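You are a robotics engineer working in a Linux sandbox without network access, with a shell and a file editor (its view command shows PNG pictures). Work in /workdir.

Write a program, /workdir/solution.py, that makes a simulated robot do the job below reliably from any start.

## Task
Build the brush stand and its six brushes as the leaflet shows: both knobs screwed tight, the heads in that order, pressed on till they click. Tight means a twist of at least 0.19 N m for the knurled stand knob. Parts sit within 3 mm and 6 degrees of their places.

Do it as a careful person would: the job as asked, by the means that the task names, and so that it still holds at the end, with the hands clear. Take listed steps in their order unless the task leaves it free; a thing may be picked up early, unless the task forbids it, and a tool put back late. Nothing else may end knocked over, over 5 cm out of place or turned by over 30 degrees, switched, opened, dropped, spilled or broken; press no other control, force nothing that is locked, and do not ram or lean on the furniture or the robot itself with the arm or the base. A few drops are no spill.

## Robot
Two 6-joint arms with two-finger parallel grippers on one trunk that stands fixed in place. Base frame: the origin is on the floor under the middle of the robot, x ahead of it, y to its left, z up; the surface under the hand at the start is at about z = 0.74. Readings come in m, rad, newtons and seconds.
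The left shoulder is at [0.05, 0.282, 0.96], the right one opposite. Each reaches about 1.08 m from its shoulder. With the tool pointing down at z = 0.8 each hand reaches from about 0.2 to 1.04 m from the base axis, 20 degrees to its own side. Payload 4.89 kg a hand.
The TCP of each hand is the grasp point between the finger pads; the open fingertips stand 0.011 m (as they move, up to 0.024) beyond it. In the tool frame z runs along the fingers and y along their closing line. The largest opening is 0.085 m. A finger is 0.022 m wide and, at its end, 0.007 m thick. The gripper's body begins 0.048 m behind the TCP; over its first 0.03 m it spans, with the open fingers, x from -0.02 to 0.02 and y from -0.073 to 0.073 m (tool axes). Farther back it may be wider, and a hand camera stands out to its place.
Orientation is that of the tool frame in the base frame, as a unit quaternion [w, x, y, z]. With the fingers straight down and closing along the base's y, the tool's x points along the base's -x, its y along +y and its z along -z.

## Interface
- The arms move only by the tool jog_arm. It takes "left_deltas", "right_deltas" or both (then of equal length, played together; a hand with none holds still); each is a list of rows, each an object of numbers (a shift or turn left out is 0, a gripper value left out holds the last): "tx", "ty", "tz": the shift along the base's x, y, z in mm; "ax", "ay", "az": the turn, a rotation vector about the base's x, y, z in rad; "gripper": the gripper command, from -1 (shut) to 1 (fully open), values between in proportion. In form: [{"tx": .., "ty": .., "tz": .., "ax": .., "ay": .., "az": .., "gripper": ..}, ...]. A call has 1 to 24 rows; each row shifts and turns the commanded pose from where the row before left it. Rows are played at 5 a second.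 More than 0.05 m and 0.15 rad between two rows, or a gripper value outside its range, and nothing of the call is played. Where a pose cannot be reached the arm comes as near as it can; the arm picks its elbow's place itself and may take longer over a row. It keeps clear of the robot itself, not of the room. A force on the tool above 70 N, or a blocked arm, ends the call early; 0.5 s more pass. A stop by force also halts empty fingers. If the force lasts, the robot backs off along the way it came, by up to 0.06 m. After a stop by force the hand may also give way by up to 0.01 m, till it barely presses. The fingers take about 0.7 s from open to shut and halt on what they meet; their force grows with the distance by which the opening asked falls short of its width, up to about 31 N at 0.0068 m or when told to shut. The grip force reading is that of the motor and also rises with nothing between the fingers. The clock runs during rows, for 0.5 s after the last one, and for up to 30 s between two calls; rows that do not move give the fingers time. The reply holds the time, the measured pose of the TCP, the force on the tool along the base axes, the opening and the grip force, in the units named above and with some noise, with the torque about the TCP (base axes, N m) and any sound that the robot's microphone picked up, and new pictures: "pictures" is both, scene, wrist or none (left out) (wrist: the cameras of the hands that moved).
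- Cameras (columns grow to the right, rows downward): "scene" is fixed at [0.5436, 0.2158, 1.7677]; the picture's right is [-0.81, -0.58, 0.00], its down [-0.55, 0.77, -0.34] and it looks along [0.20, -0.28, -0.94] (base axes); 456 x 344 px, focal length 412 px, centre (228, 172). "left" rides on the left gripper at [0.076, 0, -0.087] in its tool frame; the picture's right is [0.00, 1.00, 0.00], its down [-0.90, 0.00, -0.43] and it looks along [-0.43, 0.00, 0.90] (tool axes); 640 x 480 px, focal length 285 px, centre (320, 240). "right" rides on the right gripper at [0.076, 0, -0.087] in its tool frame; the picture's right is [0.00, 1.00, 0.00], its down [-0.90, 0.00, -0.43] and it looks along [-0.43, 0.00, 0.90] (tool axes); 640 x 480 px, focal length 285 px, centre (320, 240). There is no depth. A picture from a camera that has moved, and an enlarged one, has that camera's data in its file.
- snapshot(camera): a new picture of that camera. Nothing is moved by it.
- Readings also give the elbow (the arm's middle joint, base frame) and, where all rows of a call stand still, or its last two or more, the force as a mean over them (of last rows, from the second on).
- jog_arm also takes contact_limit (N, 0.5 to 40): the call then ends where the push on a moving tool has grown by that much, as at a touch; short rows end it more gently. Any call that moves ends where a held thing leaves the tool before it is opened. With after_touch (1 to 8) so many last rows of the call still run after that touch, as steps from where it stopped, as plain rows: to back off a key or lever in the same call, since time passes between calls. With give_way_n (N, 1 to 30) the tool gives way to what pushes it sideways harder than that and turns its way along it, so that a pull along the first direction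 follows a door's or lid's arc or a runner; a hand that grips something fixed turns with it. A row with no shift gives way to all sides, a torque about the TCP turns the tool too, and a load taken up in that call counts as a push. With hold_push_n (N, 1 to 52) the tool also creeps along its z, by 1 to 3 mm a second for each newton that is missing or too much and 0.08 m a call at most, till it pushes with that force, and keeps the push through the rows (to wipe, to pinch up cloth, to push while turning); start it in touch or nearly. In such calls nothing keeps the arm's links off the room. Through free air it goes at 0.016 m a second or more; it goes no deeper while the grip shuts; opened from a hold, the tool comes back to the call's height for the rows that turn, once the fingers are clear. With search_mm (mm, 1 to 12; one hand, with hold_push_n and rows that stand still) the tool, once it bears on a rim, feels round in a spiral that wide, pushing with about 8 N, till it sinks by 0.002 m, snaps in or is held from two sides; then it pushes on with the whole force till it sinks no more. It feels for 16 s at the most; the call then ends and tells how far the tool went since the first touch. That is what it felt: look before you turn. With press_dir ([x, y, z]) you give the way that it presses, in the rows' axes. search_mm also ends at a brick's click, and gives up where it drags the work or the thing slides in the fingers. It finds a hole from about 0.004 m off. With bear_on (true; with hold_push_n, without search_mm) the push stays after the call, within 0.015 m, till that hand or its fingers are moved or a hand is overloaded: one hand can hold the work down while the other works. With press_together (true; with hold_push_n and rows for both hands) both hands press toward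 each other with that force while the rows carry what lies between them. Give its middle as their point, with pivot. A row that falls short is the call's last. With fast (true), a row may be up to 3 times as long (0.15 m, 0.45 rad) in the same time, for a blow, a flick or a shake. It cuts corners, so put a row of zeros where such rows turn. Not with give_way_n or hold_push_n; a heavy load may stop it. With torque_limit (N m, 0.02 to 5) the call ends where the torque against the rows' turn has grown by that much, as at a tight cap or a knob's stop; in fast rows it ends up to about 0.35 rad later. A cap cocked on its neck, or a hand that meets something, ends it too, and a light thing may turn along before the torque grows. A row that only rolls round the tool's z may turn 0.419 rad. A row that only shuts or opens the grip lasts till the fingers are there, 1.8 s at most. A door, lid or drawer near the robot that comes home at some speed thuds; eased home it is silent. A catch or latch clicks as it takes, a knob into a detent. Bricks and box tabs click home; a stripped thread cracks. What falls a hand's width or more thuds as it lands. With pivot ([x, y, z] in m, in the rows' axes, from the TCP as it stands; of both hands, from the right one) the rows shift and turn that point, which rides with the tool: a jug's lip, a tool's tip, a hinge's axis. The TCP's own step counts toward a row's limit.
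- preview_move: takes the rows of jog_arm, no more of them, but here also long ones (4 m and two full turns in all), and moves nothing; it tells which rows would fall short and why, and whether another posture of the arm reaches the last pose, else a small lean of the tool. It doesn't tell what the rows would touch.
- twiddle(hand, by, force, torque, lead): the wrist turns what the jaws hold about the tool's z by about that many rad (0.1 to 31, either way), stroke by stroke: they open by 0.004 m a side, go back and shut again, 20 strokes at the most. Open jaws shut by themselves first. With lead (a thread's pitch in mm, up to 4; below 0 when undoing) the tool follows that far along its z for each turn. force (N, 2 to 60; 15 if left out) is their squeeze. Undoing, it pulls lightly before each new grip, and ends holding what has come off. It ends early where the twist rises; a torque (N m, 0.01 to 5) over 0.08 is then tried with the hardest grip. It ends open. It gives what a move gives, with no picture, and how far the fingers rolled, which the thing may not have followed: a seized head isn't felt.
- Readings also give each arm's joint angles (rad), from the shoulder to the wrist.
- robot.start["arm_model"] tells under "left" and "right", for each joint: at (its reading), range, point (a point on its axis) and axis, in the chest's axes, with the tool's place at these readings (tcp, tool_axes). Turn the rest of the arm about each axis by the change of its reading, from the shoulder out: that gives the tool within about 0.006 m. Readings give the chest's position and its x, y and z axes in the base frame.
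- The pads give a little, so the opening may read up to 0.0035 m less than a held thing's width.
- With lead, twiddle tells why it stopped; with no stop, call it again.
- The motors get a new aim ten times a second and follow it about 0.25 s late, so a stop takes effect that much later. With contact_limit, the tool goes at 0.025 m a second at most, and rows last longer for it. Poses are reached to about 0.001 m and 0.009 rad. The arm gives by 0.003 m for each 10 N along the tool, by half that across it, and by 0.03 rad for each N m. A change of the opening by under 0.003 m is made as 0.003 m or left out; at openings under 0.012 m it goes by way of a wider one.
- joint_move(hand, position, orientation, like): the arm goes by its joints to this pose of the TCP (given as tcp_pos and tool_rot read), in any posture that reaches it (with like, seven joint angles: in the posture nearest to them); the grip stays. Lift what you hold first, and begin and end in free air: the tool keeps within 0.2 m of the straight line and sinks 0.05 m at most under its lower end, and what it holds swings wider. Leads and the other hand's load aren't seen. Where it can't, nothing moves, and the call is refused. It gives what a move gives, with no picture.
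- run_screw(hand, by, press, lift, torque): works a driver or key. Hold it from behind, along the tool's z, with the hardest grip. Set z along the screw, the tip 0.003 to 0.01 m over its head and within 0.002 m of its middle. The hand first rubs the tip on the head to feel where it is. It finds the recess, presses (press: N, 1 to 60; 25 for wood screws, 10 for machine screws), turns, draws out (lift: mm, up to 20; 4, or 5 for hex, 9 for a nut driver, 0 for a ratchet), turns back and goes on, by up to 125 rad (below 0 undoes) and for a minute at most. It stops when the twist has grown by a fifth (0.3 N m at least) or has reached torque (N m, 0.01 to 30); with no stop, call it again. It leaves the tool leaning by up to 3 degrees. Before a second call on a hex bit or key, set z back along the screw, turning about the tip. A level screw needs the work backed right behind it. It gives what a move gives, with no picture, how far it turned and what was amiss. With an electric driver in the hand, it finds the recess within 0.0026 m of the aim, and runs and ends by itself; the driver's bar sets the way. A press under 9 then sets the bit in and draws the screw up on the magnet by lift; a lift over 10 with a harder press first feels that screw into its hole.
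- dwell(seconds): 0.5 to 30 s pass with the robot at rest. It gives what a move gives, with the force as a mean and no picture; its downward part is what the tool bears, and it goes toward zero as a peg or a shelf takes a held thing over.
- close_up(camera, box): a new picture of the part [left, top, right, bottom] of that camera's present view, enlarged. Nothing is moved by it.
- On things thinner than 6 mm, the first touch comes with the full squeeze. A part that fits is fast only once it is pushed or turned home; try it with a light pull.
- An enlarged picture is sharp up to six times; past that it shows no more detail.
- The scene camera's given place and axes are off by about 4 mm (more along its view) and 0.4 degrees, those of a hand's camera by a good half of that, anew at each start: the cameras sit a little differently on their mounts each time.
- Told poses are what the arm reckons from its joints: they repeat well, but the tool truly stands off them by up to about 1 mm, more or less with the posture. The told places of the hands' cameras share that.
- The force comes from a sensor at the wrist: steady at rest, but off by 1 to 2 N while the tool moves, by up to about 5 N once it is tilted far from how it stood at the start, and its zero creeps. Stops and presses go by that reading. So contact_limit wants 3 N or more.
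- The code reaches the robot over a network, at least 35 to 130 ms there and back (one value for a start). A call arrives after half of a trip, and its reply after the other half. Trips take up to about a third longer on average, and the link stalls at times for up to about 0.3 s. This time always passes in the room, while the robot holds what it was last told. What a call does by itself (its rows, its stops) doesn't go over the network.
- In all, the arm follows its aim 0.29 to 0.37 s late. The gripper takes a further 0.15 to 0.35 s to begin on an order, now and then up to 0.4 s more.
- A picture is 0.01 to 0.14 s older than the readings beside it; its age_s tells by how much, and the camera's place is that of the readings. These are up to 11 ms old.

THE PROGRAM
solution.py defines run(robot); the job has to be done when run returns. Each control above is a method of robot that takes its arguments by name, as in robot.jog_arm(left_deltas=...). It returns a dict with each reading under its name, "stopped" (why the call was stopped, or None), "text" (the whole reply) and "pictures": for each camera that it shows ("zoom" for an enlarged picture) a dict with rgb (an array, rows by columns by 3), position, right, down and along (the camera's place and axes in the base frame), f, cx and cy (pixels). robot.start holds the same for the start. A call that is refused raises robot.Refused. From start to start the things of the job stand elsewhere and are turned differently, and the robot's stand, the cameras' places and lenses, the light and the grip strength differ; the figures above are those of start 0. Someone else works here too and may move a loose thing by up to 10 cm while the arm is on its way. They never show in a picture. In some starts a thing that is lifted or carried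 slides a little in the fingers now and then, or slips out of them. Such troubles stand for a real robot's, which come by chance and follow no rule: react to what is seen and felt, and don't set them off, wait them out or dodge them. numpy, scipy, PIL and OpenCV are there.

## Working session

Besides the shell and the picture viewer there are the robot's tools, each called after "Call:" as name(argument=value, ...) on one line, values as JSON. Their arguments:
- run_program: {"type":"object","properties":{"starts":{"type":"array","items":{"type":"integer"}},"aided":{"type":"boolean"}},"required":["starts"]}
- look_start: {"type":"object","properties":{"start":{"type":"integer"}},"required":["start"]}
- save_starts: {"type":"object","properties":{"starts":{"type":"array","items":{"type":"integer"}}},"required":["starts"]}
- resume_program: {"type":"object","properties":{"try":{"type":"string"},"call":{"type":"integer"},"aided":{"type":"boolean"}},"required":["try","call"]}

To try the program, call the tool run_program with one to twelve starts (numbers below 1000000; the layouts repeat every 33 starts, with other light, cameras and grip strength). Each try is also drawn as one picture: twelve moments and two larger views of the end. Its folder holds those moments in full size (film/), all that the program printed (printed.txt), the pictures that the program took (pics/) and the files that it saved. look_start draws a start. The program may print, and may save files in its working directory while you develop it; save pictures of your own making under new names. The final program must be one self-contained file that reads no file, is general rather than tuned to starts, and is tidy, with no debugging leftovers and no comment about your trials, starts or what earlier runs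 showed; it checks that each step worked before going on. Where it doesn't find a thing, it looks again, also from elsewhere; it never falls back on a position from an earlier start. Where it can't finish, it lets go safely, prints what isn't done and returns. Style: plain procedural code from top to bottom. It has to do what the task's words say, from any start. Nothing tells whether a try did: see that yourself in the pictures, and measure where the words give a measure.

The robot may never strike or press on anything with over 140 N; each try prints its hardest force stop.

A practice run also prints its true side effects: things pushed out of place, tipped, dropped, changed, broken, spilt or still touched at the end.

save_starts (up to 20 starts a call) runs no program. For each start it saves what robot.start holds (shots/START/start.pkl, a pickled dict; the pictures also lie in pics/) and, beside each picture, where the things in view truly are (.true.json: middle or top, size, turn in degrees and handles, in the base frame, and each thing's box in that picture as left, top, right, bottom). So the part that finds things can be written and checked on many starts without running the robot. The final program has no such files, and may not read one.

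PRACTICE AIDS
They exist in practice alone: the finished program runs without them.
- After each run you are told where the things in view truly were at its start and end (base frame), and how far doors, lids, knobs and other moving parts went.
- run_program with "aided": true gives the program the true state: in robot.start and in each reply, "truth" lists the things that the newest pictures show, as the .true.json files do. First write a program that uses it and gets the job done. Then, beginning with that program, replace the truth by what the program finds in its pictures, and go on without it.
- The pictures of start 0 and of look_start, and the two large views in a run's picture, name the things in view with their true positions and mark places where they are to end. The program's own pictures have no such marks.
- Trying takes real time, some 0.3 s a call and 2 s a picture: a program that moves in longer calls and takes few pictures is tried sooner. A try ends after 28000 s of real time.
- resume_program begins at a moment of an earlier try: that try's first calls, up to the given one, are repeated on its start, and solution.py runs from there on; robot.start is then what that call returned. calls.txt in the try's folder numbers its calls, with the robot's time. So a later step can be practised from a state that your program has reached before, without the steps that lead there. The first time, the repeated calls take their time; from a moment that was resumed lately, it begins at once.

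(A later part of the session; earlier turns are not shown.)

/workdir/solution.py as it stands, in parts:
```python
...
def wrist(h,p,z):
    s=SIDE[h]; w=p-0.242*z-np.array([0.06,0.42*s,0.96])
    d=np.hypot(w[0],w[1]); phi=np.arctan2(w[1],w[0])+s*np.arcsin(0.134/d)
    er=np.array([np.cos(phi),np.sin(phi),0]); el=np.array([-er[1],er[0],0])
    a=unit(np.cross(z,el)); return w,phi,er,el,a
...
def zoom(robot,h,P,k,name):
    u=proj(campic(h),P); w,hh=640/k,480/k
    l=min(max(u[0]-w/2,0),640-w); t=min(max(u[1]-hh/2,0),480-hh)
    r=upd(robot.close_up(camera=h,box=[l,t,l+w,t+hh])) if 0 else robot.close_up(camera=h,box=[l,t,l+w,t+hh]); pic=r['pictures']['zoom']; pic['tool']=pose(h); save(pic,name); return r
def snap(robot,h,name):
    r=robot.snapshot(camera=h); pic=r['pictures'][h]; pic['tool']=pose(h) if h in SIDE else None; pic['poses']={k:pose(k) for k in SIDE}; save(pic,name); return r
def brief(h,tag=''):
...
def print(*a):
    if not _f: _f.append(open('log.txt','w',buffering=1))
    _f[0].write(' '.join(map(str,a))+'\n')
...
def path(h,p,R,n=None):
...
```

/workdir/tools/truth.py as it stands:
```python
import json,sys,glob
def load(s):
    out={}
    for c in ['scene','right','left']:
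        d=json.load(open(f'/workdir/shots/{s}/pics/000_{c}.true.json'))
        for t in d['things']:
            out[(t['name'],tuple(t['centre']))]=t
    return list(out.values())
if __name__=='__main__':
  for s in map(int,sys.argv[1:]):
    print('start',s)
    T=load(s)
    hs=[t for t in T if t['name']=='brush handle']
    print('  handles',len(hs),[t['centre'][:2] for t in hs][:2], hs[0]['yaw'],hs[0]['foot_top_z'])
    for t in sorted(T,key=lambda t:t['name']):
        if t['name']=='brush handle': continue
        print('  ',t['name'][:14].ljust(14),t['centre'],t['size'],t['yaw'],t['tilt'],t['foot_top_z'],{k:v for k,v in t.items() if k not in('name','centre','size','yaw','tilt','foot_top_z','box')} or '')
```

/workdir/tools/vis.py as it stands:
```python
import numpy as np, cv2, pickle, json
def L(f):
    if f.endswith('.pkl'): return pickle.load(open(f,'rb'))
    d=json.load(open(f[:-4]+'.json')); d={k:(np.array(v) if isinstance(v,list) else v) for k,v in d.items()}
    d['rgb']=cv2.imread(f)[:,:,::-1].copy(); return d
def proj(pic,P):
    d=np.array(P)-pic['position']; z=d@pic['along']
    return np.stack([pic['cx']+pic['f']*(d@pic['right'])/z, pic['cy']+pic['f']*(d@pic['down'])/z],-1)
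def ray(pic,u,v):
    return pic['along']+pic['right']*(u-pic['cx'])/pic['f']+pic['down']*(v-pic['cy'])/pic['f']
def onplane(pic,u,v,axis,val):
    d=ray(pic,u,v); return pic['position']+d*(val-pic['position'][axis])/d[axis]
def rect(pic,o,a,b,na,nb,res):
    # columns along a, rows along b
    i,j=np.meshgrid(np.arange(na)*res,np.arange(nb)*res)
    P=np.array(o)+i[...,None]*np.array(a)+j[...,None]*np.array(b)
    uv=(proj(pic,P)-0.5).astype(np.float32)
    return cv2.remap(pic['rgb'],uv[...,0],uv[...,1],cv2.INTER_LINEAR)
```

View /workdir/v/m.png

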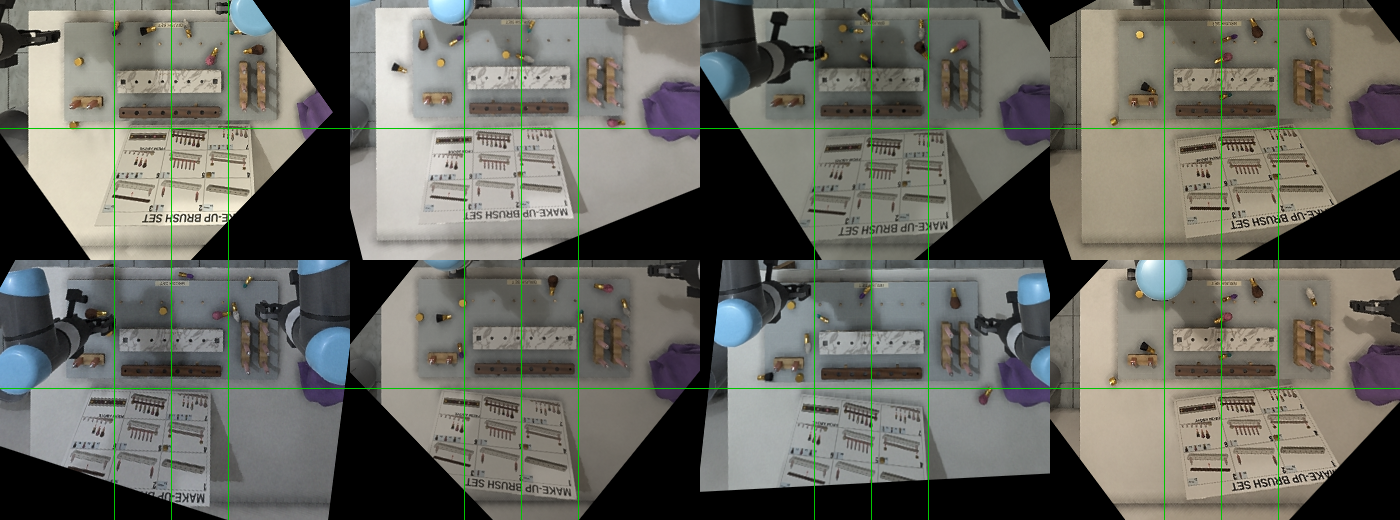

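View /workdir/v/m2.png

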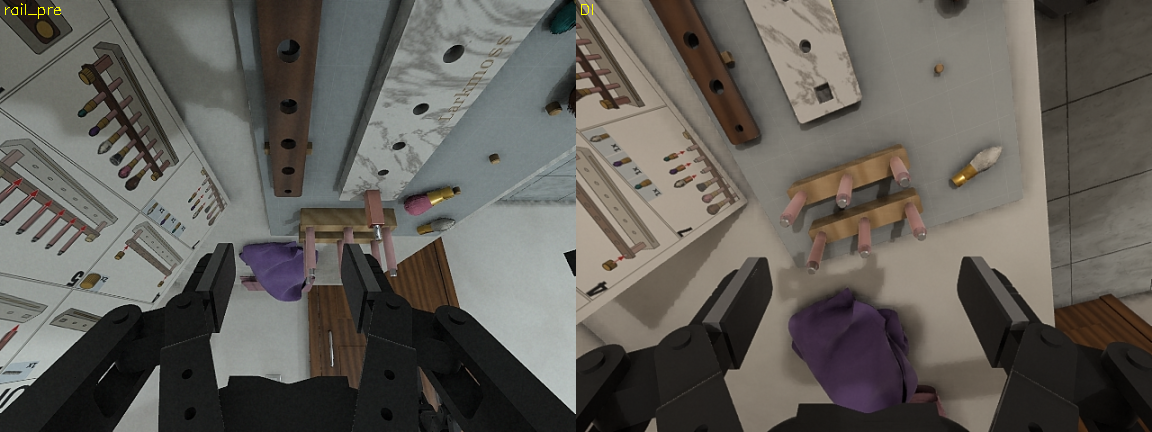

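```bash
cd /workdir
cat > src/1_geo.py <<'E'
"""Builds the make-up brush stand: posts, rail, knobs, handles, heads.

Lengths are in mm. Places are given in the stand's frame, whose origin is the middle of the marble base's top;
each hand measures that frame with its own camera. A pose is a 4 x 4 matrix. A part's z runs from the end that
goes down to the end that goes up, and its origin is the middle of the lower end.
"""
import itertools

import cv2
import numpy as np
from scipy.spatial.transform import Rotation

X, Y, Z = np.eye(3)
SIDE = {"left": 1, "right": -1}

# The kit.
HEADS = ["powder head", "blusher head", "buffing head", "highlighter head", "blending head", "concealer head"]
POST_HOLES = [155.0, -155.0]
HANDLE_HOLES = [110.0, 66.0, 22.0, -22.0, -66.0, -110.0]
HOLE_FLOOR, RAIL_SEAT, RAIL_TOP, STUD_TOP, HEAD_SEAT, SPIGOT_TOP = -10.0, 45.0, 53.0, 63.0, 85.0, 95.0
TIGHT = 0.28

# The work place: heights, and boxes as (middle x, middle y, half x, half y, corner radius, top).
TABLE, MAT = -38.0, -20.0
MAT_BOX = (-30, 0, 171, 370, 0, MAT)
BASE_BOX = (0, 0, 37.5, 175, 0, 0)
FIXTURES = [MAT_BOX, BASE_BOX, (70, -280, 18, 51, 0, -7), (9, 250, 77, 14, 0, 12), (9, 310, 77, 14, 0, 12),
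            (105, 88, 30, 6, 0, -10), (105, -88, 30, 6, 0, -10)]
FIXTURES += [(-123, y, 0, 0, 4.5, -9) for y in np.linspace(-172.5, 172.5, 6)]
WORK_AREA = (-255, 235, -505, 520)
LEAFLET_FOOT, LEAFLET_HALF_WIDTH = 165, 280

# Colours beside the marble's white: hue, its tolerance, least and most saturation, least and most brightness.
COLOURS = {
    "gold": (40, 11, 0.5, 1.1, 0.15, 9), "brown": (20, 10, 0.3, 0.7, 0.06, 0.6), "pink": (340, 13, 0.3, 0.65, 0.2, 9),
    "purple": (268, 22, 0.3, 1.1, 0.08, 9), "teal": (175, 22, 0.3, 1.1, 0.08, 9), "black": (0, 999, -1, 0.28, -1, 0.36),
    "white": (0, 999, -1, 0.18, 0.42, 9), "rose": (0, 19, 0.12, 0.36, 0.25, 9), "copper": (11, 13, 0.26, 0.66, 0.2, 9),
    "steel": (0, 999, -1, 0.16, 0.2, 9), "walnut": (22, 12, 0.24, 0.8, 0.1, 0.58), "marble": (0, 999, -1, 0.4, 0.42, 9),
}

# The robot: the camera on the tool, and the arm's base, links and wrist.
CAMERA_PLACE = np.array([76.0, 0.0, -87.0])
CAMERA_AXES = np.array([[0, -0.9025, -0.4307], [1, 0, 0], [0, -0.4307, 0.9025]])
ARM_BASE, UPPER_ARM, FOREARM, ARM_OFFSET, WRIST, TOOL = (60, 420, 960), 425, 392, 134, 100, 242
MOST_ROLL = 2.95


def unit(vector):
    return vector / np.linalg.norm(vector, axis=-1, keepdims=True)


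def pose_of(place=(0, 0, 0), axes=np.eye(3)):
    pose = np.eye(4)
    pose[:3, :3], pose[:3, 3] = axes, place
    return pose


def turn(axis, degrees):
    return Rotation.from_rotvec(np.radians(degrees) * np.asarray(axis, float)).as_matrix()


def motion(six):
    return pose_of(six[:3], Rotation.from_rotvec(six[3:6]).as_matrix())


def inverse(pose):
    return pose_of(-pose[:3, :3].T @ pose[:3, 3], pose[:3, :3].T)


def moved(pose, points):
    return np.asarray(points, float) @ pose[:3, :3].T + pose[:3, 3]


def shifted(pose, shift):
    return pose_of(pose[:3, 3] + shift, pose[:3, :3])


def leaning(heading, lean):
    """Axes whose z leans from straight up toward the heading and whose y stays level."""
    return turn(Z, heading) @ turn(Y, lean)


def pointing(heading, tilt):
    """Tool axes whose z tilts from straight down toward the heading, with the camera behind."""
    return leaning(heading, 180 - tilt)


def round_body(*profile):
    angles = np.linspace(0, 2 * np.pi, 48, endpoint=False)
    return np.array([(r * np.cos(a), r * np.sin(a), z) for z, r in profile for a in angles])


def box_body(half_x, half_y, *heights):
    return np.array(list(itertools.product((-half_x, half_x), (-half_y, half_y), heights)), float)


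def head_shape(colour, flare, *bristles):
    pieces = [("gold", round_body((0, 7.8), (13, 7.8))), ("gold", round_body((13, 7.8), (28, flare))),
              (colour, round_body((28, flare), *bristles))]
    return {"pieces": pieces, "holes": [(-1, round_body((0, 4.7)))], "middle": 14, "width": 15.6}


def holes_along(places, outline, side):
    return [(side, outline + y * Y) for y in places]


# Each shape: convex pieces with their colours, holes with the side they face, the height of the first colour's
# middle, and the width at which it is held.
SHAPES = {
    "powder head": head_shape("brown", 11, (46, 16.7), (53, 17.7), (58, 17.2), (64, 13.5), (68, 8), (70, 2)),
    "blusher head": head_shape("pink", 9.5, (42, 13.6), (50, 14.5), (56, 12.6), (61, 8.5), (64, 2)),
    "buffing head": head_shape("black", 10.7, (49, 14.8), (51, 12)),
    "highlighter head": head_shape("white", 8.2, (36, 10.6), (43, 11.2), (50, 10.2), (58, 6.5), (66, 1)),
    "blending head": head_shape("purple", 6, (35, 7.5), (41, 8), (46, 6.8), (51, 3.5), (53, 1)),
    "concealer head": head_shape("teal", 5.3, (34, 6.3), (39, 6.3), (43, 4.5), (46, 1)),
    "knob": {"pieces": [("gold", round_body((0, 13), (17, 13), (18, 12)))], "holes": [], "middle": 9, "width": 26},
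    "handle": {"pieces": [("rose", round_body((0, 4.6), (20, 6.2), (45, 7), (70, 7), (96, 6.7))),
                          ("steel", round_body((96, 4.4), (105, 4.4)))], "holes": [], "middle": 60, "width": 13.6},
    "post": {"pieces": [("copper", box_body(7.8, 7.8, 0, 55)), ("steel", round_body((55, 3.8), (73, 3.8)))],
             "holes": [], "middle": 34, "width": 16},
    "rail": {"pieces": [("walnut", box_body(18, 170, 0, 8))], "middle": 4, "width": 36,
             "holes": holes_along(HANDLE_HOLES, round_body((8, 7.5)), 1) + holes_along(POST_HOLES, round_body((8, 4.5)), 1)},
    "base": {"pieces": [], "colour": "marble",
             "holes": holes_along(HANDLE_HOLES, round_body((0, 5.85)), 1) + holes_along(POST_HOLES, box_body(8.5, 8.5, 0), 1)},
}


def fingertip(opening):
    """How far the fingertips stand beyond the TCP."""
    return np.sqrt(57.5 ** 2 - (opening / 2 - 5.5) ** 2) - 33


def gripper_boxes(opening):
    """The hand as boxes (low corner, high corner) in tool axes."""
    tip, pad = fingertip(opening), opening / 2
    finger = np.array([[(-11, pad, tip - 6), (11, pad + 6.5, tip)], [(-11, pad, tip - 38), (11, pad + 13, tip - 6)],
                       [(-14, pad + 6, tip - 60), (14, pad + 33, tip - 38)], [(-20, pad / 2, -97), (20, 66 + pad / 4, tip - 60)]])
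    body = [[(-20, -40, -97), (20, 40, -48)], [(-38, -38, -160), (38, 38, -97)], [(-55, -25, -122), (-30, 25, -80)],
            [(63, -25, -117), (95, 25, -82)], [(-42, -42, -285), (42, 42, -160)]]
    return np.vstack([finger, np.sort(finger * (1, -1, 1), axis=1), body])
E
cat > src/2_see.py <<'E'


# ---------------------------------------------------------------- Seeing

def colour_map(picture, colour):
    """How well each pixel has the colour, from 0 to 1."""
    if colour not in picture["maps"]:
        hue, saturation, value = cv2.split(picture["hsv"])
        middle, tolerance, pale, rich, dark, bright = COLOURS[colour]
        margins = [(tolerance - abs((hue - middle + 180) % 360 - 180)) / 6, (saturation - pale) / 0.08,
                   (rich - saturation) / 0.08, (value - dark) / 0.08, (bright - value) / 0.12]
        match = np.clip(0.5 + np.min(margins, axis=0), 0, 1)
        if colour == "white":
            streaks = abs(value - cv2.GaussianBlur(value, (0, 0), 3)) > 0.025 * value + 0.004
            match *= np.clip(3 * cv2.GaussianBlur(streaks.astype(np.float32), (0, 0), 5) - 0.3, 0, 1)
        picture["maps"][colour] = match
    return picture["maps"][colour]


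def sample(image, pixels):
    grid = (pixels - 0.5).astype(np.float32).reshape(-1, pixels.shape[-2], 2)
    values = cv2.remap(image, grid, None, cv2.INTER_LINEAR, borderMode=cv2.BORDER_REPLICATE)
    return values.reshape(pixels.shape[:-1] + image.shape[2:])


def project(picture, points):
    """Pixels of points given in the camera's axes."""
    return picture["centre"] + picture["f"] * points[..., :2] / np.maximum(points[..., 2:], 1)


def in_view(picture, points):
    """Which of the points, in the camera's axes, are in the picture and not behind the hand's own fingers."""
    pixels = project(picture, points)
    seen = (points[:, 2] > 20) & np.all((pixels > 3) & (pixels < np.array(picture["rgb"].shape[1::-1]) - 3), axis=1)
    rays = points[seen] @ CAMERA_AXES.T + 1e-9
    boxes = gripper_boxes(picture["opening"])[:9] + (0, 0, 0)
    ends = np.sort((boxes[:, :, None] - CAMERA_PLACE) / rays, axis=1)
    enter, leave = ends[:, 0].max(axis=2), ends[:, 1].min(axis=2)
    seen[seen] = ~np.any((enter < leave) & (enter > 0) & (enter < 0.97), axis=0)
    return seen


def hull_samples(picture, placing, corners):
    """Points round a convex body's outline, their outward directions in the picture, and the outline's sides."""
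    pixels = project(picture, moved(placing, corners))
    ring = cv2.convexHull(pixels.astype(np.float32), returnPoints=False)[:, 0]
    ring = np.append(ring, ring[0])
    sides = np.diff(pixels[ring], axis=0) + 1e-9
    outward = unit(sides[:, ::-1] * (1, -1))
    walked = np.append(0, np.cumsum(np.linalg.norm(sides, axis=1)))
    count = int(np.clip(walked[-1] * np.linalg.norm(placing[:3, 3]) / picture["f"] / 1.2, 16, 200))
    stops = (np.arange(count) + 0.5) * walked[-1] / count
    points = np.column_stack([np.interp(stops, walked, corners[ring, k]) for k in range(3)])
    return points, outward[np.searchsorted(walked, stops) - 1], (outward, np.sum(outward * pixels[ring[:-1]], axis=1))


def outline(picture, kind, placing):
    """The edges that a part so placed before the camera shows, as (colour, points, directions away from it)."""
    shape, eye = SHAPES[kind], inverse(placing)[:3, 3]
    hulls = [hull_samples(picture, placing, corners) for _, corners in shape["pieces"]]
    colours = [colour for colour, _ in shape["pieces"]]
    remote = [max(corners[:, 2].min() - eye[2], eye[2] - corners[:, 2].max()) for _, corners in shape["pieces"]]
    edges = {}
    for i, (points, outward, _) in enumerate(hulls):
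        beyond = project(picture, moved(placing, points)) + outward
        keep = np.ones(len(points), bool)
        for j, (_, _, (sides, limits)) in enumerate(hulls):
            covered = np.all(beyond @ sides.T < limits, axis=1)
            if j != i and (remote[j] < remote[i] or colours[j] == colours[i]):
                keep &= ~covered
            elif j != i:
                edges.setdefault(colours[j], []).append((points[covered], -outward[covered]))
        edges.setdefault(colours[i], []).append((points[keep], outward[keep]))
    for side, corners in shape["holes"]:
        if side * unit(eye - corners[0])[2] > 0.12:
            points, outward, _ = hull_samples(picture, placing, corners)
            edges.setdefault(shape.get("colour") or colours[0], []).append((points, -outward))
    shown = []
    for colour, lots in edges.items():
        points, outward = map(np.vstack, zip(*lots))
        seen = in_view(picture, moved(placing, points))
        if seen.sum() > 5:
            shown.append((colour, points[seen], outward[seen]))
    return shown


def edge_offsets(picture, colour, pixels, outward, reach):
    """Per edge point: how many pixels outward the colour's true edge lies, and how plain it is."""
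    offsets = np.arange(-16, 17) * max(reach / 11, 0.5)
    along = outward[:, ::-1] * (1, -1)
    grid = pixels[:, None] + offsets[:, None] * outward[:, None]
    match = sample(colour_map(picture, colour), grid)
    shade = np.mean([sample(picture["rgb"], grid + k * along[:, None]) for k in (-1.5, 0, 1.5)], axis=0)
    sums = np.cumsum(match, axis=1)
    step = (2 * sums[:, 4:-4] - match[:, 4:-4] - sums[:, 8:] - sums[:, :-8] + match[:, :-8]) / 4
    change = np.linalg.norm(shade[:, 5:-3] - shade[:, 3:-5], axis=2)
    strength = change * (0.1 + np.maximum(step, 0)) * np.exp(-0.5 * (offsets[4:-4] / max(reach * 0.7, 2)) ** 2) + 1e-6
    near = abs(np.arange(25) - strength.argmax(axis=1)[:, None]) <= 2
    weight = near * strength ** 3
    best = strength.max(axis=1)
    return weight @ offsets[4:-4] / weight.sum(axis=1), best / (best + 0.03)


def fit_edges(kind, pictures, placing, spread, reach):
    """Finds the numbers x, expected within their spread, for which placing(x, picture) lays the part's edges on
    those in the pictures. They are sought within reach mm at first, then ever nearer."""
    x = np.zeros(len(spread))
    for span in np.geomspace(reach, 0.4, 9):
        normal, right = np.diag(1 / np.square(spread)), -x / np.square(spread)
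        for picture in pictures:
            now = placing(x, picture)
            nudged = [placing(x + step, picture) for step in 1e-4 * np.eye(len(x))]
            for colour, points, outward in outline(picture, kind, now):
                pixels = project(picture, moved(now, points))
                scale = picture["f"] / np.linalg.norm(moved(now, points), axis=1).mean()
                offset, plain = edge_offsets(picture, colour, pixels, outward, span * scale)
                slopes = np.array([np.sum((project(picture, moved(n, points)) - pixels) * outward, axis=1) for n in nudged]) / 1e-4
                noise = max(0.4 * span * scale, 0.6) + (0 if colour in ("gold", "rose", "copper", "walnut", "marble") else 0.5 * scale)
                weight = plain ** 2 / (noise ** 2 + offset ** 2)
                normal += (slopes * weight) @ slopes.T
                right += (slopes * weight) @ offset
        x = x + np.linalg.solve(normal, right)
    return x


def contrast(picture, kind, pose, shifts=np.zeros((1, 2)), depth=1.5):
    """How plainly the part's colours end at its outline, from 0 to 1, for each shift in the picture."""
    placing = inverse(picture["camera"]) @ pose
    step = depth * picture["f"] / np.linalg.norm(placing[:3, 3])
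    scores = {}
    for colour, points, outward in outline(picture, kind, placing):
        pixels, match = project(picture, moved(placing, points)) + shifts[:, None], colour_map(picture, colour)
        scores[colour] = np.mean(sample(match, pixels - step * outward) * (1 - sample(match, pixels + step * outward)), axis=1)
    needed = {colour for colour, _ in SHAPES[kind]["pieces"]} - {"steel"} or {"marble"}
    return np.prod([scores.get(colour, np.zeros(len(shifts))) for colour in needed], axis=0) ** (1 / len(needed))


def refine(kind, pose, pictures, spread, reach, axes=np.eye(3)):
    """The pose fitted to the pictures; spread is for shifts along and turns about the axes."""
    pivot = pose_of(moved(pose, SHAPES[kind]["middle"] * Z), axes)
    rest = inverse(pivot) @ pose
    x = fit_edges(kind, pictures, lambda x, picture: inverse(picture["camera"]) @ pivot @ motion(x) @ rest, spread, reach)
    return pivot @ motion(x) @ rest
E
cat > tools/off.py <<'E'
import sys,glob,pickle; sys.path.insert(0,'/workdir/tools')
import numpy as np, cv2
from vis import L
from truth import load
for f in sorted(glob.glob('/workdir/src/[0-9]_*.py')): exec(compile(open(f).read(),f,'exec'))
np.set_printoptions(precision=2,suppress=True,linewidth=170)
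def mk(raw,white,origin,opening=85):
    rgb=raw['rgb'].astype(np.float32)/np.float32(white)
    told=pose_of(np.array(raw['position'])*1000,Rotation.from_matrix(np.column_stack([raw['right'],raw['down'],raw['along']])).as_matrix())
    return dict(rgb=rgb,hsv=cv2.cvtColor(cv2.GaussianBlur(rgb,(0,0),0.8),cv2.COLOR_RGB2HSV),maps={},told=told,camera=shifted(told,-np.array(origin)),f=raw['f'],centre=np.array([raw['cx'],raw['cy']]),opening=opening)
def draw(pic,items,scale=1):
    im=np.clip(pic['rgb'][:,:,::-1]*190,0,255).astype(np.uint8); im=cv2.resize(im,None,fx=scale,fy=scale)
    for kind,pose in items:
        pl=inverse(pic['camera'])@pose
        for c,p,n in outline(pic,kind,pl):
            for u in project(pic,moved(pl,p))*scale: cv2.circle(im,(int(u[0]*16-8),int(u[1]*16-8)),16,(0,255,0) if c in('gold','rose','copper','walnut','marble') else (0,0,255),-1,cv2.LINE_AA,4)
    return im
def mont(ims,cols,sc,out='/workdir/v/m.png'):
    ims=[cv2.resize(i,(int(640*sc),int(480*sc)),interpolation=cv2.INTER_AREA) for i in ims]
    while len(ims)%cols: ims.append(np.zeros_like(ims[0]))
    cv2.imwrite(out,np.vstack([np.hstack(ims[i:i+cols]) for i in range(0,len(ims),cols)]))
def y0of(s): return [t for t in load(s) if 'rail' in t['name']][0]['centre'][1]*1000
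def whiteof(raws,origin):
    P=np.array([[x,y,0] for x in (-28,-20,-14,14,22) for y in np.linspace(-140,140,60)]); w=[]
    for r in raws:
        p=mk(r,1,origin); q=moved(inverse(p['camera']),P); q=q[in_view(p,q)]
        if len(q): w.append(sample(p['rgb'],project(p,q)))
    return np.percentile(np.vstack(w),70,axis=0)
E
cat > /tmp/a.py <<'E'
exec(open('tools/off.py').read())
import time
ims=[]
for s in (5,7,13,22,30,1):
    o=np.array([816,y0of(s),778])
    for h in 'lr':
        raws=[L(f'runs/013_start{s}/{v}{h}z.pkl') for v in 'ABCD']; w=whiteof(raws,o); pics=[mk(r,w,o) for r in raws]
        t=time.time()
        def placing(x,p): return inverse(p['told']@motion(x[:6]))@pose_of(o)@motion([*x[6:9],0,0,x[9]])
        x=fit_edges('base',pics,placing,np.array([2.5]*3+[.005]*3+[4,4,3,.02]),6)
        res=[]
        for p in pics:
            p['camera']=inverse(placing(x,p)); d=refine('base' ,np.eye(4),[p],np.array([2,2,.01,1e-5,1e-5,1e-5]),1) if SHAPES['base'].setdefault('middle',0)==0 else 0; res.append(d[:2,3])
        print(s,h,x[:3],x[3:6]*1000,x[6:9],round(x[9]*1000,1),'q',np.array([contrast(p,'base',np.eye(4))[0] for p in pics]),'res',np.ravel(res),round(time.time()-t,1))
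        if s==7: ims+=[draw(p,[('base',np.eye(4))]) for p in pics]
mont(ims,4,0.55)
E
python3 /tmp/a.py
```

```text
5 l [ 0.58 -1.89 -1.74] [-4.21  4.45 -0.11] [ 0.32 -0.85 -1.07] -1.2 q [0.87 0.76 0.92 0.75] res [-0.08 -0.07  0.   -0.03  0.07  0.04 -0.01  0.07] 0.2
5 r [ 2.85  1.99 -4.85] [ 0.99 -1.72 -6.47] [-0.39 -0.05 -1.05] 0.3 q [0.5  0.43 0.66 0.84] res [-0.01  0.06  0.02  0.02  0.02 -0.06 -0.03 -0.02] 0.2
7 l [-0.72  0.36  6.24] [0.17 4.69 2.15] [-1.25 -0.19  1.03] -1.7 q [0.94 0.83 0.9  0.67] res [-0.13  0.06 -0.03  0.01  0.09 -0.11  0.17  0.03] 0.2
7 r [ 1.   -0.36 -2.44] [ 1.38 -3.55  2.8 ] [ 0.37  0.17 -2.24] -4.0 q [0.26 0.45 0.67 0.78] res [-0.    0.26  0.04  0.05  0.07 -0.14 -0.04 -0.04] 0.2
13 l [1.54 4.23 2.88] [-0.67  0.68  2.73] [-0.05 -1.31  0.27] -5.3 q [0.81 0.8  0.9  0.59] res [-0.09 -0.07  0.   -0.02  0.03  0.05 -0.02  0.02] 0.2
13 r [ 0.28 -1.06 -0.5 ] [-2.61 -3.23 -1.47] [ 1.26 -0.28 -1.92] -1.1 q [0.56 0.47 0.69 0.65] res [ 0.11  0.14  0.01  0.03  0.06 -0.13 -0.03 -0.  ] 0.2
22 l [ 0.45 -2.31  1.19] [-1.64 -1.48  3.52] [ 0.28 -0.2   0.34] -0.0 q [0.82 0.86 0.92 0.55] res [-0.01 -0.   -0.   -0.01  0.01  0.01 -0.    0.01] 0.2
22 r [ 0.76 -0.83 -2.99] [ 1.46  3.45 -0.37] [-1.13  0.83 -2.78] 4.6 q [0.87 0.46 0.89 0.84] res [-0.18  0.04 -0.02  0.02  0.13  0.03  0.06 -0.07] 0.2
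30 l [-3.36  2.56 -3.35] [0.47 6.33 2.08] [ 0.24 -0.57 -0.01] -1.1 q [0.71 0.69 0.8  0.49] res [ 0.   -0.04  0.01  0.04  0.03  0.13 -0.01 -0.11] 0.2
30 r [2.26 0.27 8.87] [-0.39 -1.46 -2.66] [ 1.02  0.83 -2.44] 2.5 q [0.8  0.38 0.74 0.68] res [ 0.06 -0.   -0.01  0.01  0.02 -0.02  0.01 -0.  ] 0.2
1 l [2.2  1.36 3.67] [-6.4  -4.66 -3.89] [0.68 2.42 5.71] 3.6 q [0.   0.01 0.02 0.  ] res [-0.33 -0.24 -0.14 -0.2   0.11  0.04  0.07  0.06] 0.2
1 r [ 2.13 -1.06 -0.6 ] [-0.25 -1.06  2.16] [-0.01  1.03 -1.2 ] -0.2 q [0.57 0.51 0.82 0.86] res [-0.03  0.08  0.01  0.04  0.06 -0.08 -0.03 -0.04] 0.2
```

View /workdir/v/m.png

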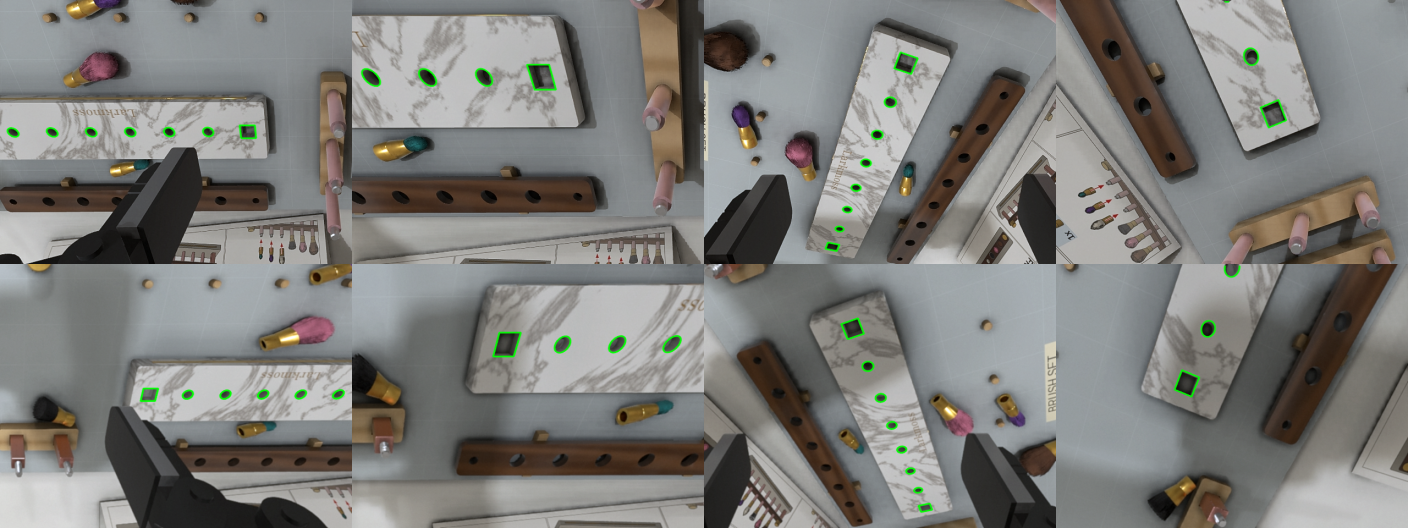

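```bash
cd /workdir
cat > src/3_move.py <<'E'


# ---------------------------------------------------------------- Moving

ROBOT = {}
STAND = {hand: np.eye(4) for hand in SIDE}
MOUNT = {hand: np.eye(4) for hand in SIDE}
WHITE = {hand: np.full(3, 180, np.float32) for hand in SIDE}
PARTS = []


class Setback(Exception):
    """A step went wrong in a way that a new attempt may get round."""


def call(control, **arguments):
    try:
        ROBOT["reply"] = getattr(ROBOT["controls"], control)(**arguments)
    except ROBOT["controls"].Refused as refusal:
        raise Setback(f"{control} was refused: {refusal}")
    return ROBOT["reply"]


def tool(hand):
    w, x, y, z = ROBOT["reply"][hand + "_tool_rot"]
    told = pose_of(1000 * np.array(ROBOT["reply"][hand + "_tcp_pos"]), Rotation.from_quat([x, y, z, w]).as_matrix())
    return inverse(STAND[hand]) @ told


def opening(hand):
    return 1000 * ROBOT["reply"][hand + "_opening"]


def posture(hand, pose):
    """For a tool pose: the reach to spare, the wrist's roll, and the places of the three wrist joints."""
    base = moved(inverse(STAND[hand]), np.multiply(ARM_BASE, (1, SIDE[hand], 1)))
    along = pose[:3, 2]
    wrist = pose[:3, 3] - TOOL * along
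    out = wrist - base
    bearing = np.arctan2(out[1], out[0]) + SIDE[hand] * np.arcsin(min(ARM_OFFSET / np.hypot(*out[:2]), 1))
    across = np.array([-np.sin(bearing), np.cos(bearing), 0])
    back = unit(np.cross(across, along))
    forearm_end = wrist + WRIST * back + SIDE[hand] * ARM_OFFSET * across
    roll = np.arctan2(np.cross(back, pose[:3, 0]) @ along, back @ pose[:3, 0])
    spare = UPPER_ARM + FOREARM - np.linalg.norm(forearm_end - base)
    return spare, roll, np.array([wrist, wrist + WRIST * back, forearm_end])


def reach(hand, pose):
    """The reach to spare at a pose; below zero where the arm cannot take it."""
    spare, roll, _ = posture(hand, pose)
    return min(spare, 100 * (MOST_ROLL - abs(roll)), 380 - spare)


def drawn_in(hand, pose):
    """The pose, drawn toward the arm's base if it is out of reach."""
    inward = unit((moved(inverse(STAND[hand]), np.multiply(ARM_BASE, (1, SIDE[hand], 1))) - pose[:3, 3]) * (1, 1, 0))
    while posture(hand, pose)[0] < 4:
        pose = shifted(pose, 2 * inward)
    return pose


def course(hand, start, goal):
    """Poses, a row apart, along a straight way on which the wrist's roll stays within its range."""
    rolls = posture(hand, start)[1], posture(hand, goal)[1]
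    distance = np.linalg.norm(goal[:3, 3] - start[:3, 3])
    swing = np.arccos(np.clip(start[:3, 2] @ goal[:3, 2], -1, 1))
    count = int(max(distance / 45, (np.hypot(swing, rolls[1] - rolls[0]) + distance / 900) / 0.13)) + 1
    poses = []
    for share in np.arange(1, count) / count:
        along = unit(start[:3, 2] * (1 - share) + goal[:3, 2] * share)
        side = unit(np.cross(along, start[:3, 0]))
        pose = pose_of(start[:3, 3] * (1 - share) + goal[:3, 3] * share, np.column_stack([np.cross(side, along), side, along]))
        missing = rolls[0] * (1 - share) + rolls[1] * share - posture(hand, pose)[1]
        poses.append(drawn_in(hand, pose @ motion([0, 0, 0, 0, 0, missing])))
    return poses + [goal]


def row(hand, shift=(0, 0, 0), rotation=(0, 0, 0)):
    numbers = [*STAND[hand][:3, :3] @ shift, *STAND[hand][:3, :3] @ rotation]
    return dict(zip(("tx", "ty", "tz", "ax", "ay", "az"), map(float, numbers)))


def play(hand, rows, **options):
    for first in range(0, len(rows), 24):
        reply = call("jog_arm", **{hand + "_deltas": rows[first:first + 24]}, **options)
        if reply["stopped"]:
            break
    return reply


def follow(hand, poses, width=None):
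    """Moves through the poses in free air, opening to a width on the way, and comes to rest."""
    rows = []
    for start, goal in zip([tool(hand)] + poses, poses):
        shift = goal[:3, 3] - start[:3, 3]
        rotation = Rotation.from_matrix(goal[:3, :3] @ start[:3, :3].T).as_rotvec()
        count = int(max(np.linalg.norm(shift) / 49, np.linalg.norm(rotation) / 0.148)) + 1
        rows += [row(hand, shift / count, rotation / count) for _ in range(count)]
    if width is not None:
        rows[len(rows) // 2]["gripper"] = float(np.clip(width / 42.5 - 1, -1, 1))
    reply = play(hand, rows + [row(hand)] * (2 if len(rows) > 2 else 1))
    if reply["stopped"] or np.linalg.norm(tool(hand)[:3, 3] - poses[-1][:3, 3]) > 6:
        raise Setback(f"the {hand} hand did not get where it was sent ({reply['stopped']})")


def slide(hand, shift):
    play(hand, [row(hand, shift)])


def feel(hand, shift, force=5):
    """Moves until the tool meets that force, and tells whether it did."""
    count = int(np.linalg.norm(shift) / 4) + 1
    return bool(play(hand, [row(hand, np.divide(shift, count))] * count, contact_limit=force)["stopped"])


def press(hand, force):
    play(hand, [row(hand)] * 4, hold_push_n=force, press_dir=[0, 0, -1])


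def set_jaws(hand, width):
    play(hand, [{"gripper": float(np.clip(width / 42.5 - 1, -1, 1))}])


# ---------------------------------------------------------------- Keeping clear

def beads(kind):
    """A part as a string of balls: their middles and radii."""
    if kind == "rail":
        return np.linspace((0, -160, -10), (0, 160, -10), 28), np.full(28, 18.5)
    corners = np.vstack([corners for _, corners in SHAPES[kind]["pieces"]])
    heights, rings = np.unique(corners[:, 2], return_inverse=True)
    radii = np.zeros(len(heights))
    np.maximum.at(radii, rings, np.hypot(corners[:, 0], corners[:, 1]))
    stops = np.linspace(0, heights[-1], int(heights[-1] / 5) + 1)
    return stops[:, None] * Z, np.interp(stops, heights, radii)


def obstacles(parts):
    """The fixtures, the leaning leaflet and the parts, each as boxes that stand on the table."""
    boxes = FIXTURES + [(0, 0, 2000, 2000, 0, TABLE)]
    boxes += [(LEAFLET_FOOT + 230 + 15 * step, 0, 200, LEAFLET_HALF_WIDTH, 0, TABLE + 18 * step + 36) for step in range(12)]
    for part in parts:
        middles, radii = beads(part["kind"])
        middles = moved(part["pose"], middles)
        tops = middles[:, 2] + radii * (1 if part["kind"] == "rail" else np.hypot(*part["pose"][:2, 2]))
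        boxes += [(*middle[:2], 0, 0, radius, top) for middle, radius, top in zip(middles, radii, tops)]
    return np.array(boxes, float)


def distances(points, boxes):
    """Level distances from each point to each box."""
    gaps = np.maximum(abs(points[:, None, :2] - boxes[:, :2]) - boxes[:, 2:4], 0)
    return np.hypot(gaps[..., 0], gaps[..., 1]) - boxes[:, 4]


def headroom(points, boxes, margin):
    """How far the points may sink before one meets a box that is within the margin to its side."""
    points = points[points[:, 2] <= max(boxes[:, 5].max() + 40, points[:, 2].min())]
    low, high = points.min(axis=0), points.max(axis=0)
    near = np.all(abs((low + high)[:2] / 2 - boxes[:, :2]) < (high - low)[:2] / 2 + boxes[:, 2:4] + boxes[:, 4:5] + np.max(margin), axis=1)
    heights = points[:, 2:] - boxes[near, 5]
    return np.where(distances(points, boxes[near]) <= np.reshape(margin, (-1, 1, 1)), heights, 999).min(axis=(1, 2))


def ground(point):
    boxes = np.array([BASE_BOX, MAT_BOX])
    return max([TABLE, *boxes[distances(point[None], boxes)[0] <= 0, 5]])


@functools.cache
def hand_points(width):
    """Points on the hand's skin, in tool axes; all but the pads are given 3 mm more."""
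    points = []
    for low, high in gripper_boxes(width):
        spacing, more = (5.5, 0) if high[2] > 0 else (13, 3)
        counts = np.ceil((high - low) / spacing).astype(int)
        cells = np.array([cell for cell in np.ndindex(*counts + 1) if 0 in cell or any(counts == cell)])
        points.append(low - more + cells / counts * (high - low + 2 * more))
    return np.vstack(points)


def body_points(hand, pose, width, load=np.zeros((0, 3))):
    """Points on the hand, on its load and under the wrist's joints, at a tool pose."""
    under = posture(hand, pose)[2][:, None] + np.array([(0, 0, -65), (45, 0, -50), (-45, 0, -50), (0, 45, -50), (0, -45, -50)])
    return np.vstack([moved(pose, hand_points(round(width))), moved(pose, load), *under])


def travel(hand, goal, width=None, load=np.zeros((0, 3)), lowest=-999):
    """Goes up, across and down to the goal, no higher than the things on the way ask for."""
    start, boxes = tool(hand), obstacles(PARTS)
    widest = max(opening(hand), width or 0)
    level = max(lowest, min(start[2, 3], goal[2, 3]))
    for _ in range(6):
        ends = [drawn_in(hand, shifted(pose, max(level - pose[2, 3], 0) * Z)) for pose in (start, goal)]
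        across = course(hand, *ends)
        halves = [shifted(a, (b[:3, 3] - a[:3, 3]) * share) for a, b in zip(ends[:1] + across, across) for share in (0.33, 0.67)]
        room = min(headroom(body_points(hand, pose, widest, load), boxes, 12)[0] for pose in across[:-1] + halves)
        if room > 10:
            break
        level += 14 - room
    legs = [course(hand, start, ends[0]), across, course(hand, ends[1], goal)]
    raised = [ends[0][2, 3] > start[2, 3] + 1, True, ends[1][2, 3] > goal[2, 3] + 1]
    poses = [pose for leg, needed in zip(legs, raised) if needed for pose in leg + leg[-1:]]
    follow(hand, poses[:-2] + [goal], width)


def park(hand):
    home = inverse(STAND[hand]) @ pose_of((560, 470 * SIDE[hand], 1010), pointing(0, 0))
    if np.linalg.norm(home[:3, 3] - tool(hand)[:3, 3]) > 20:
        travel(hand, home, 85, lowest=min(home[2, 3], tool(hand)[2, 3] + 60))
E
sed -i 's/^import itertools/import functools\nimport itertools/' src/1_geo.py
cat > src/4_find.py <<'E'


# ---------------------------------------------------------------- Finding the stand and the parts

def develop(picture):
    """Balances a picture's colours and places its camera by what is known of that hand now."""
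    hand = picture["hand"]
    rgb = picture["raw"] / WHITE[hand]
    picture.update(rgb=rgb, hsv=cv2.cvtColor(cv2.GaussianBlur(rgb, (0, 0), 0.8), cv2.COLOR_RGB2HSV), maps={},
                   camera=inverse(STAND[hand]) @ picture["told"] @ MOUNT[hand])
    return picture


def photograph(hand, spot=None, span=None):
    """A picture by the hand's camera: all of its view, or enlarged to a span of mm round a spot."""
    if spot is None:
        shot = call("snapshot", camera=hand)["pictures"][hand]
    else:
        point = moved(inverse(tool(hand) @ pose_of(CAMERA_PLACE, CAMERA_AXES) @ MOUNT[hand]), spot)
        size = np.array([640, 480]) * np.clip(span * 285 / max(point[2], 50) / 480, 1 / 6, 1)
        corner = np.clip(project({"f": 285, "centre": (320, 240)}, point) - size / 2, 0, (640, 480) - size)
        shot = call("close_up", camera=hand, box=[*map(float, corner), *map(float, corner + size)])["pictures"]["zoom"]
    axes = Rotation.from_matrix(np.column_stack([shot["right"], shot["down"], shot["along"]])).as_matrix()
    return develop({"hand": hand, "raw": np.asarray(shot["rgb"], np.float32), "f": shot["f"], "opening": opening(hand),
                    "centre": np.array([shot["cx"], shot["cy"]]), "told": pose_of(1000 * np.array(shot["position"]), axes)})


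def look_from(hand, spot, heading, tilt, distance):
    """Brings the camera to that distance from the spot, which it then sees clear of the fingers."""
    axes = pointing(heading, tilt)
    sight = axes @ CAMERA_AXES @ unit(np.array([0, -0.1, 1]))
    pose = pose_of(np.subtract(spot, distance * sight + axes @ CAMERA_PLACE), axes)
    travel(hand, drawn_in(hand, pose), 85, lowest=max(pose[2, 3], 140 if not PARTS else 0))


def base_in(picture):
    """Where the row of dark holes in the marble lies in a picture, and how well it shows."""
    xs, ys = np.arange(600, 1000.0), np.arange(-450, 450.0)
    cells = np.stack([*np.meshgrid(xs, ys, indexing="ij"), np.full((len(xs), len(ys)), 740 - TABLE)], axis=-1)
    points = moved(inverse(picture["told"]), cells)
    grey = sample(picture["rgb"].mean(axis=2), project(picture, points)) * in_view(picture, points.reshape(-1, 3)).reshape(cells.shape[:2])
    spot = cv2.blur(grey, (5, 5))
    around = np.sort([np.roll(spot, step, axis) for step in (-14, 14) for axis in (0, 1)], axis=0)[0]
    dark = np.clip((around - spot) / np.percentile(grey, 90), 0, 0.3)
    best = 0, None
    for yaw in range(-12, 13):
        holes = np.rint([turn(Z, yaw) @ (y * Y) for y in HANDLE_HOLES + POST_HOLES]).astype(int)
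        score = np.mean([np.roll(dark, -hole[:2], (0, 1)) for hole in holes], axis=0) / 0.3
        if score.max() > best[0]:
            best = score.max(), pose_of(cells[np.unravel_index(score.argmax(), score.shape)], turn(Z, yaw))
    return best


def find_base():
    for hand, x, y in (("left", 700, 80), ("right", 700, -80), ("left", 760, 200), ("right", 760, -200)):
        park(other(hand))
        follow(hand, course(hand, tool(hand), pose_of((x, y, 1040), pointing(0, 0))))
        score, pose = base_in(photograph(hand))
        if score > 0.6:
            STAND.update(left=pose, right=pose)
            return hand
    raise Setback("the marble base was not found")


def other(hand):
    return "left" if hand == "right" else "right"


def calibrate(hand):
    """Measures, from the base's holes seen from several sides, where the stand is and how the camera sits."""
    side, pictures = SIDE[hand], []
    for y, heading, tilt in CALIBRATION_VIEWS:
        look_from(hand, (0, side * y, 0), side * heading, tilt, 200)
        pictures.append(photograph(hand, (0, side * y, 0), 200))
    marble = np.array([(x, y, 0) for x in (-28, -16, 16, 28) for y in range(-140, 140, 5)])
    shades = []
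    for picture in pictures:
        points = moved(inverse(picture["camera"]), marble)
        shades.append(sample(picture["raw"], project(picture, points))[in_view(picture, points)])
    WHITE[hand] = np.percentile(np.vstack(shades), 70, axis=0).astype(np.float32)
    pictures = [develop(picture) for picture in pictures]

    def stand(x):
        return STAND[hand] @ motion([*x[6:9], 0, 0, x[9]])

    x = fit_edges("base", pictures, lambda x, picture: inverse(picture["told"] @ motion(x)) @ stand(x),
                  [2.5, 2.5, 4, 0.005, 0.005, 0.005, 5, 5, 3, 0.02], 9)
    STAND[hand], MOUNT[hand] = stand(x), motion(x)
    return np.median([contrast(develop(picture), "base", np.eye(4))[0] for picture in pictures]) > 0.3
E
cat > /tmp/t.py <<'E'
CALIBRATION_VIEWS=[(70,0,0),(100,70,15),(90,35,40),(110,0,45),(0,0,60),(-110,-15,45),(-40,-60,35),(40,-90,15),(60,-140,0)]
import pickle
LOG=[]
def print(*a):
    if not LOG: LOG.append(open('log.txt','w',buffering=1))
    LOG[0].write(' '.join(map(str,a))+'\n')
np.set_printoptions(precision=2,suppress=True,linewidth=170)
SAVED=[]
_ph=photograph
def photograph(*a):
    p=_ph(*a); SAVED.append({**{k:p[k] for k in ('hand','f','opening','centre','told')},'raw':p['raw'].astype(np.uint8),'tool':STAND[p['hand']]@tool(p['hand']),'tag':TAG[0]}); return p
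TAG=['base']
def run(robot):
    ROBOT.update(controls=robot,reply=robot.start)
    try:
        first=find_base(); print(first,STAND['left'][:3,3],ROBOT['reply']['time_s'])
        for hand in (first,other(first)):
            park(other(hand)); TAG[0]='cal'; ok=calibrate(hand); print(hand,ok,STAND[hand][:3,3],STAND[hand][1,0]*1000,MOUNT[hand][:3,3],WHITE[hand],ROBOT['reply']['time_s'])
            s=SIDE[hand]
            for x,y,hd,tl in ((40,90,-80,10),(-110,230,0,0),(120,280,0,10),(30,400,80,0)):
                look_from(hand,(x,s*y,MAT),s*hd,tl,350); TAG[0]='wide'; p=photograph(hand); TAG[0]='zoom'
                n,lab,st,ce=cv2.connectedComponentsWithStats((colour_map(p,'gold')>0.5).astype(np.uint8)); done=[]
                for k in range(1,n):
                    if st[k,4]<40: continue
                    d=p['camera'][:3,:3]@[*(ce[k]-p['centre'])/p['f'],1]; P=p['camera'][:3,3]+d*(-14-p['camera'][2,3])/d[2]
                    if -260<P[0]<235 and abs(P[1])<520 and s*P[1]>-60 and all(np.linalg.norm(P-q)>15 for q in done) and len(done)<7:
                        done.append(P); photograph(hand,P,110)
                print('view',len(done),ROBOT['reply']['time_s'])
    finally:
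        pickle.dump(SAVED,open('pics.pk','wb'))
E
cat src/[0-9]_*.py /tmp/t.py > solution.py; df -h /workdir | tail -1; du -sh runs
```

```text
/dev/vda        252G  2.6G   79G   4% /
991M	runs
```

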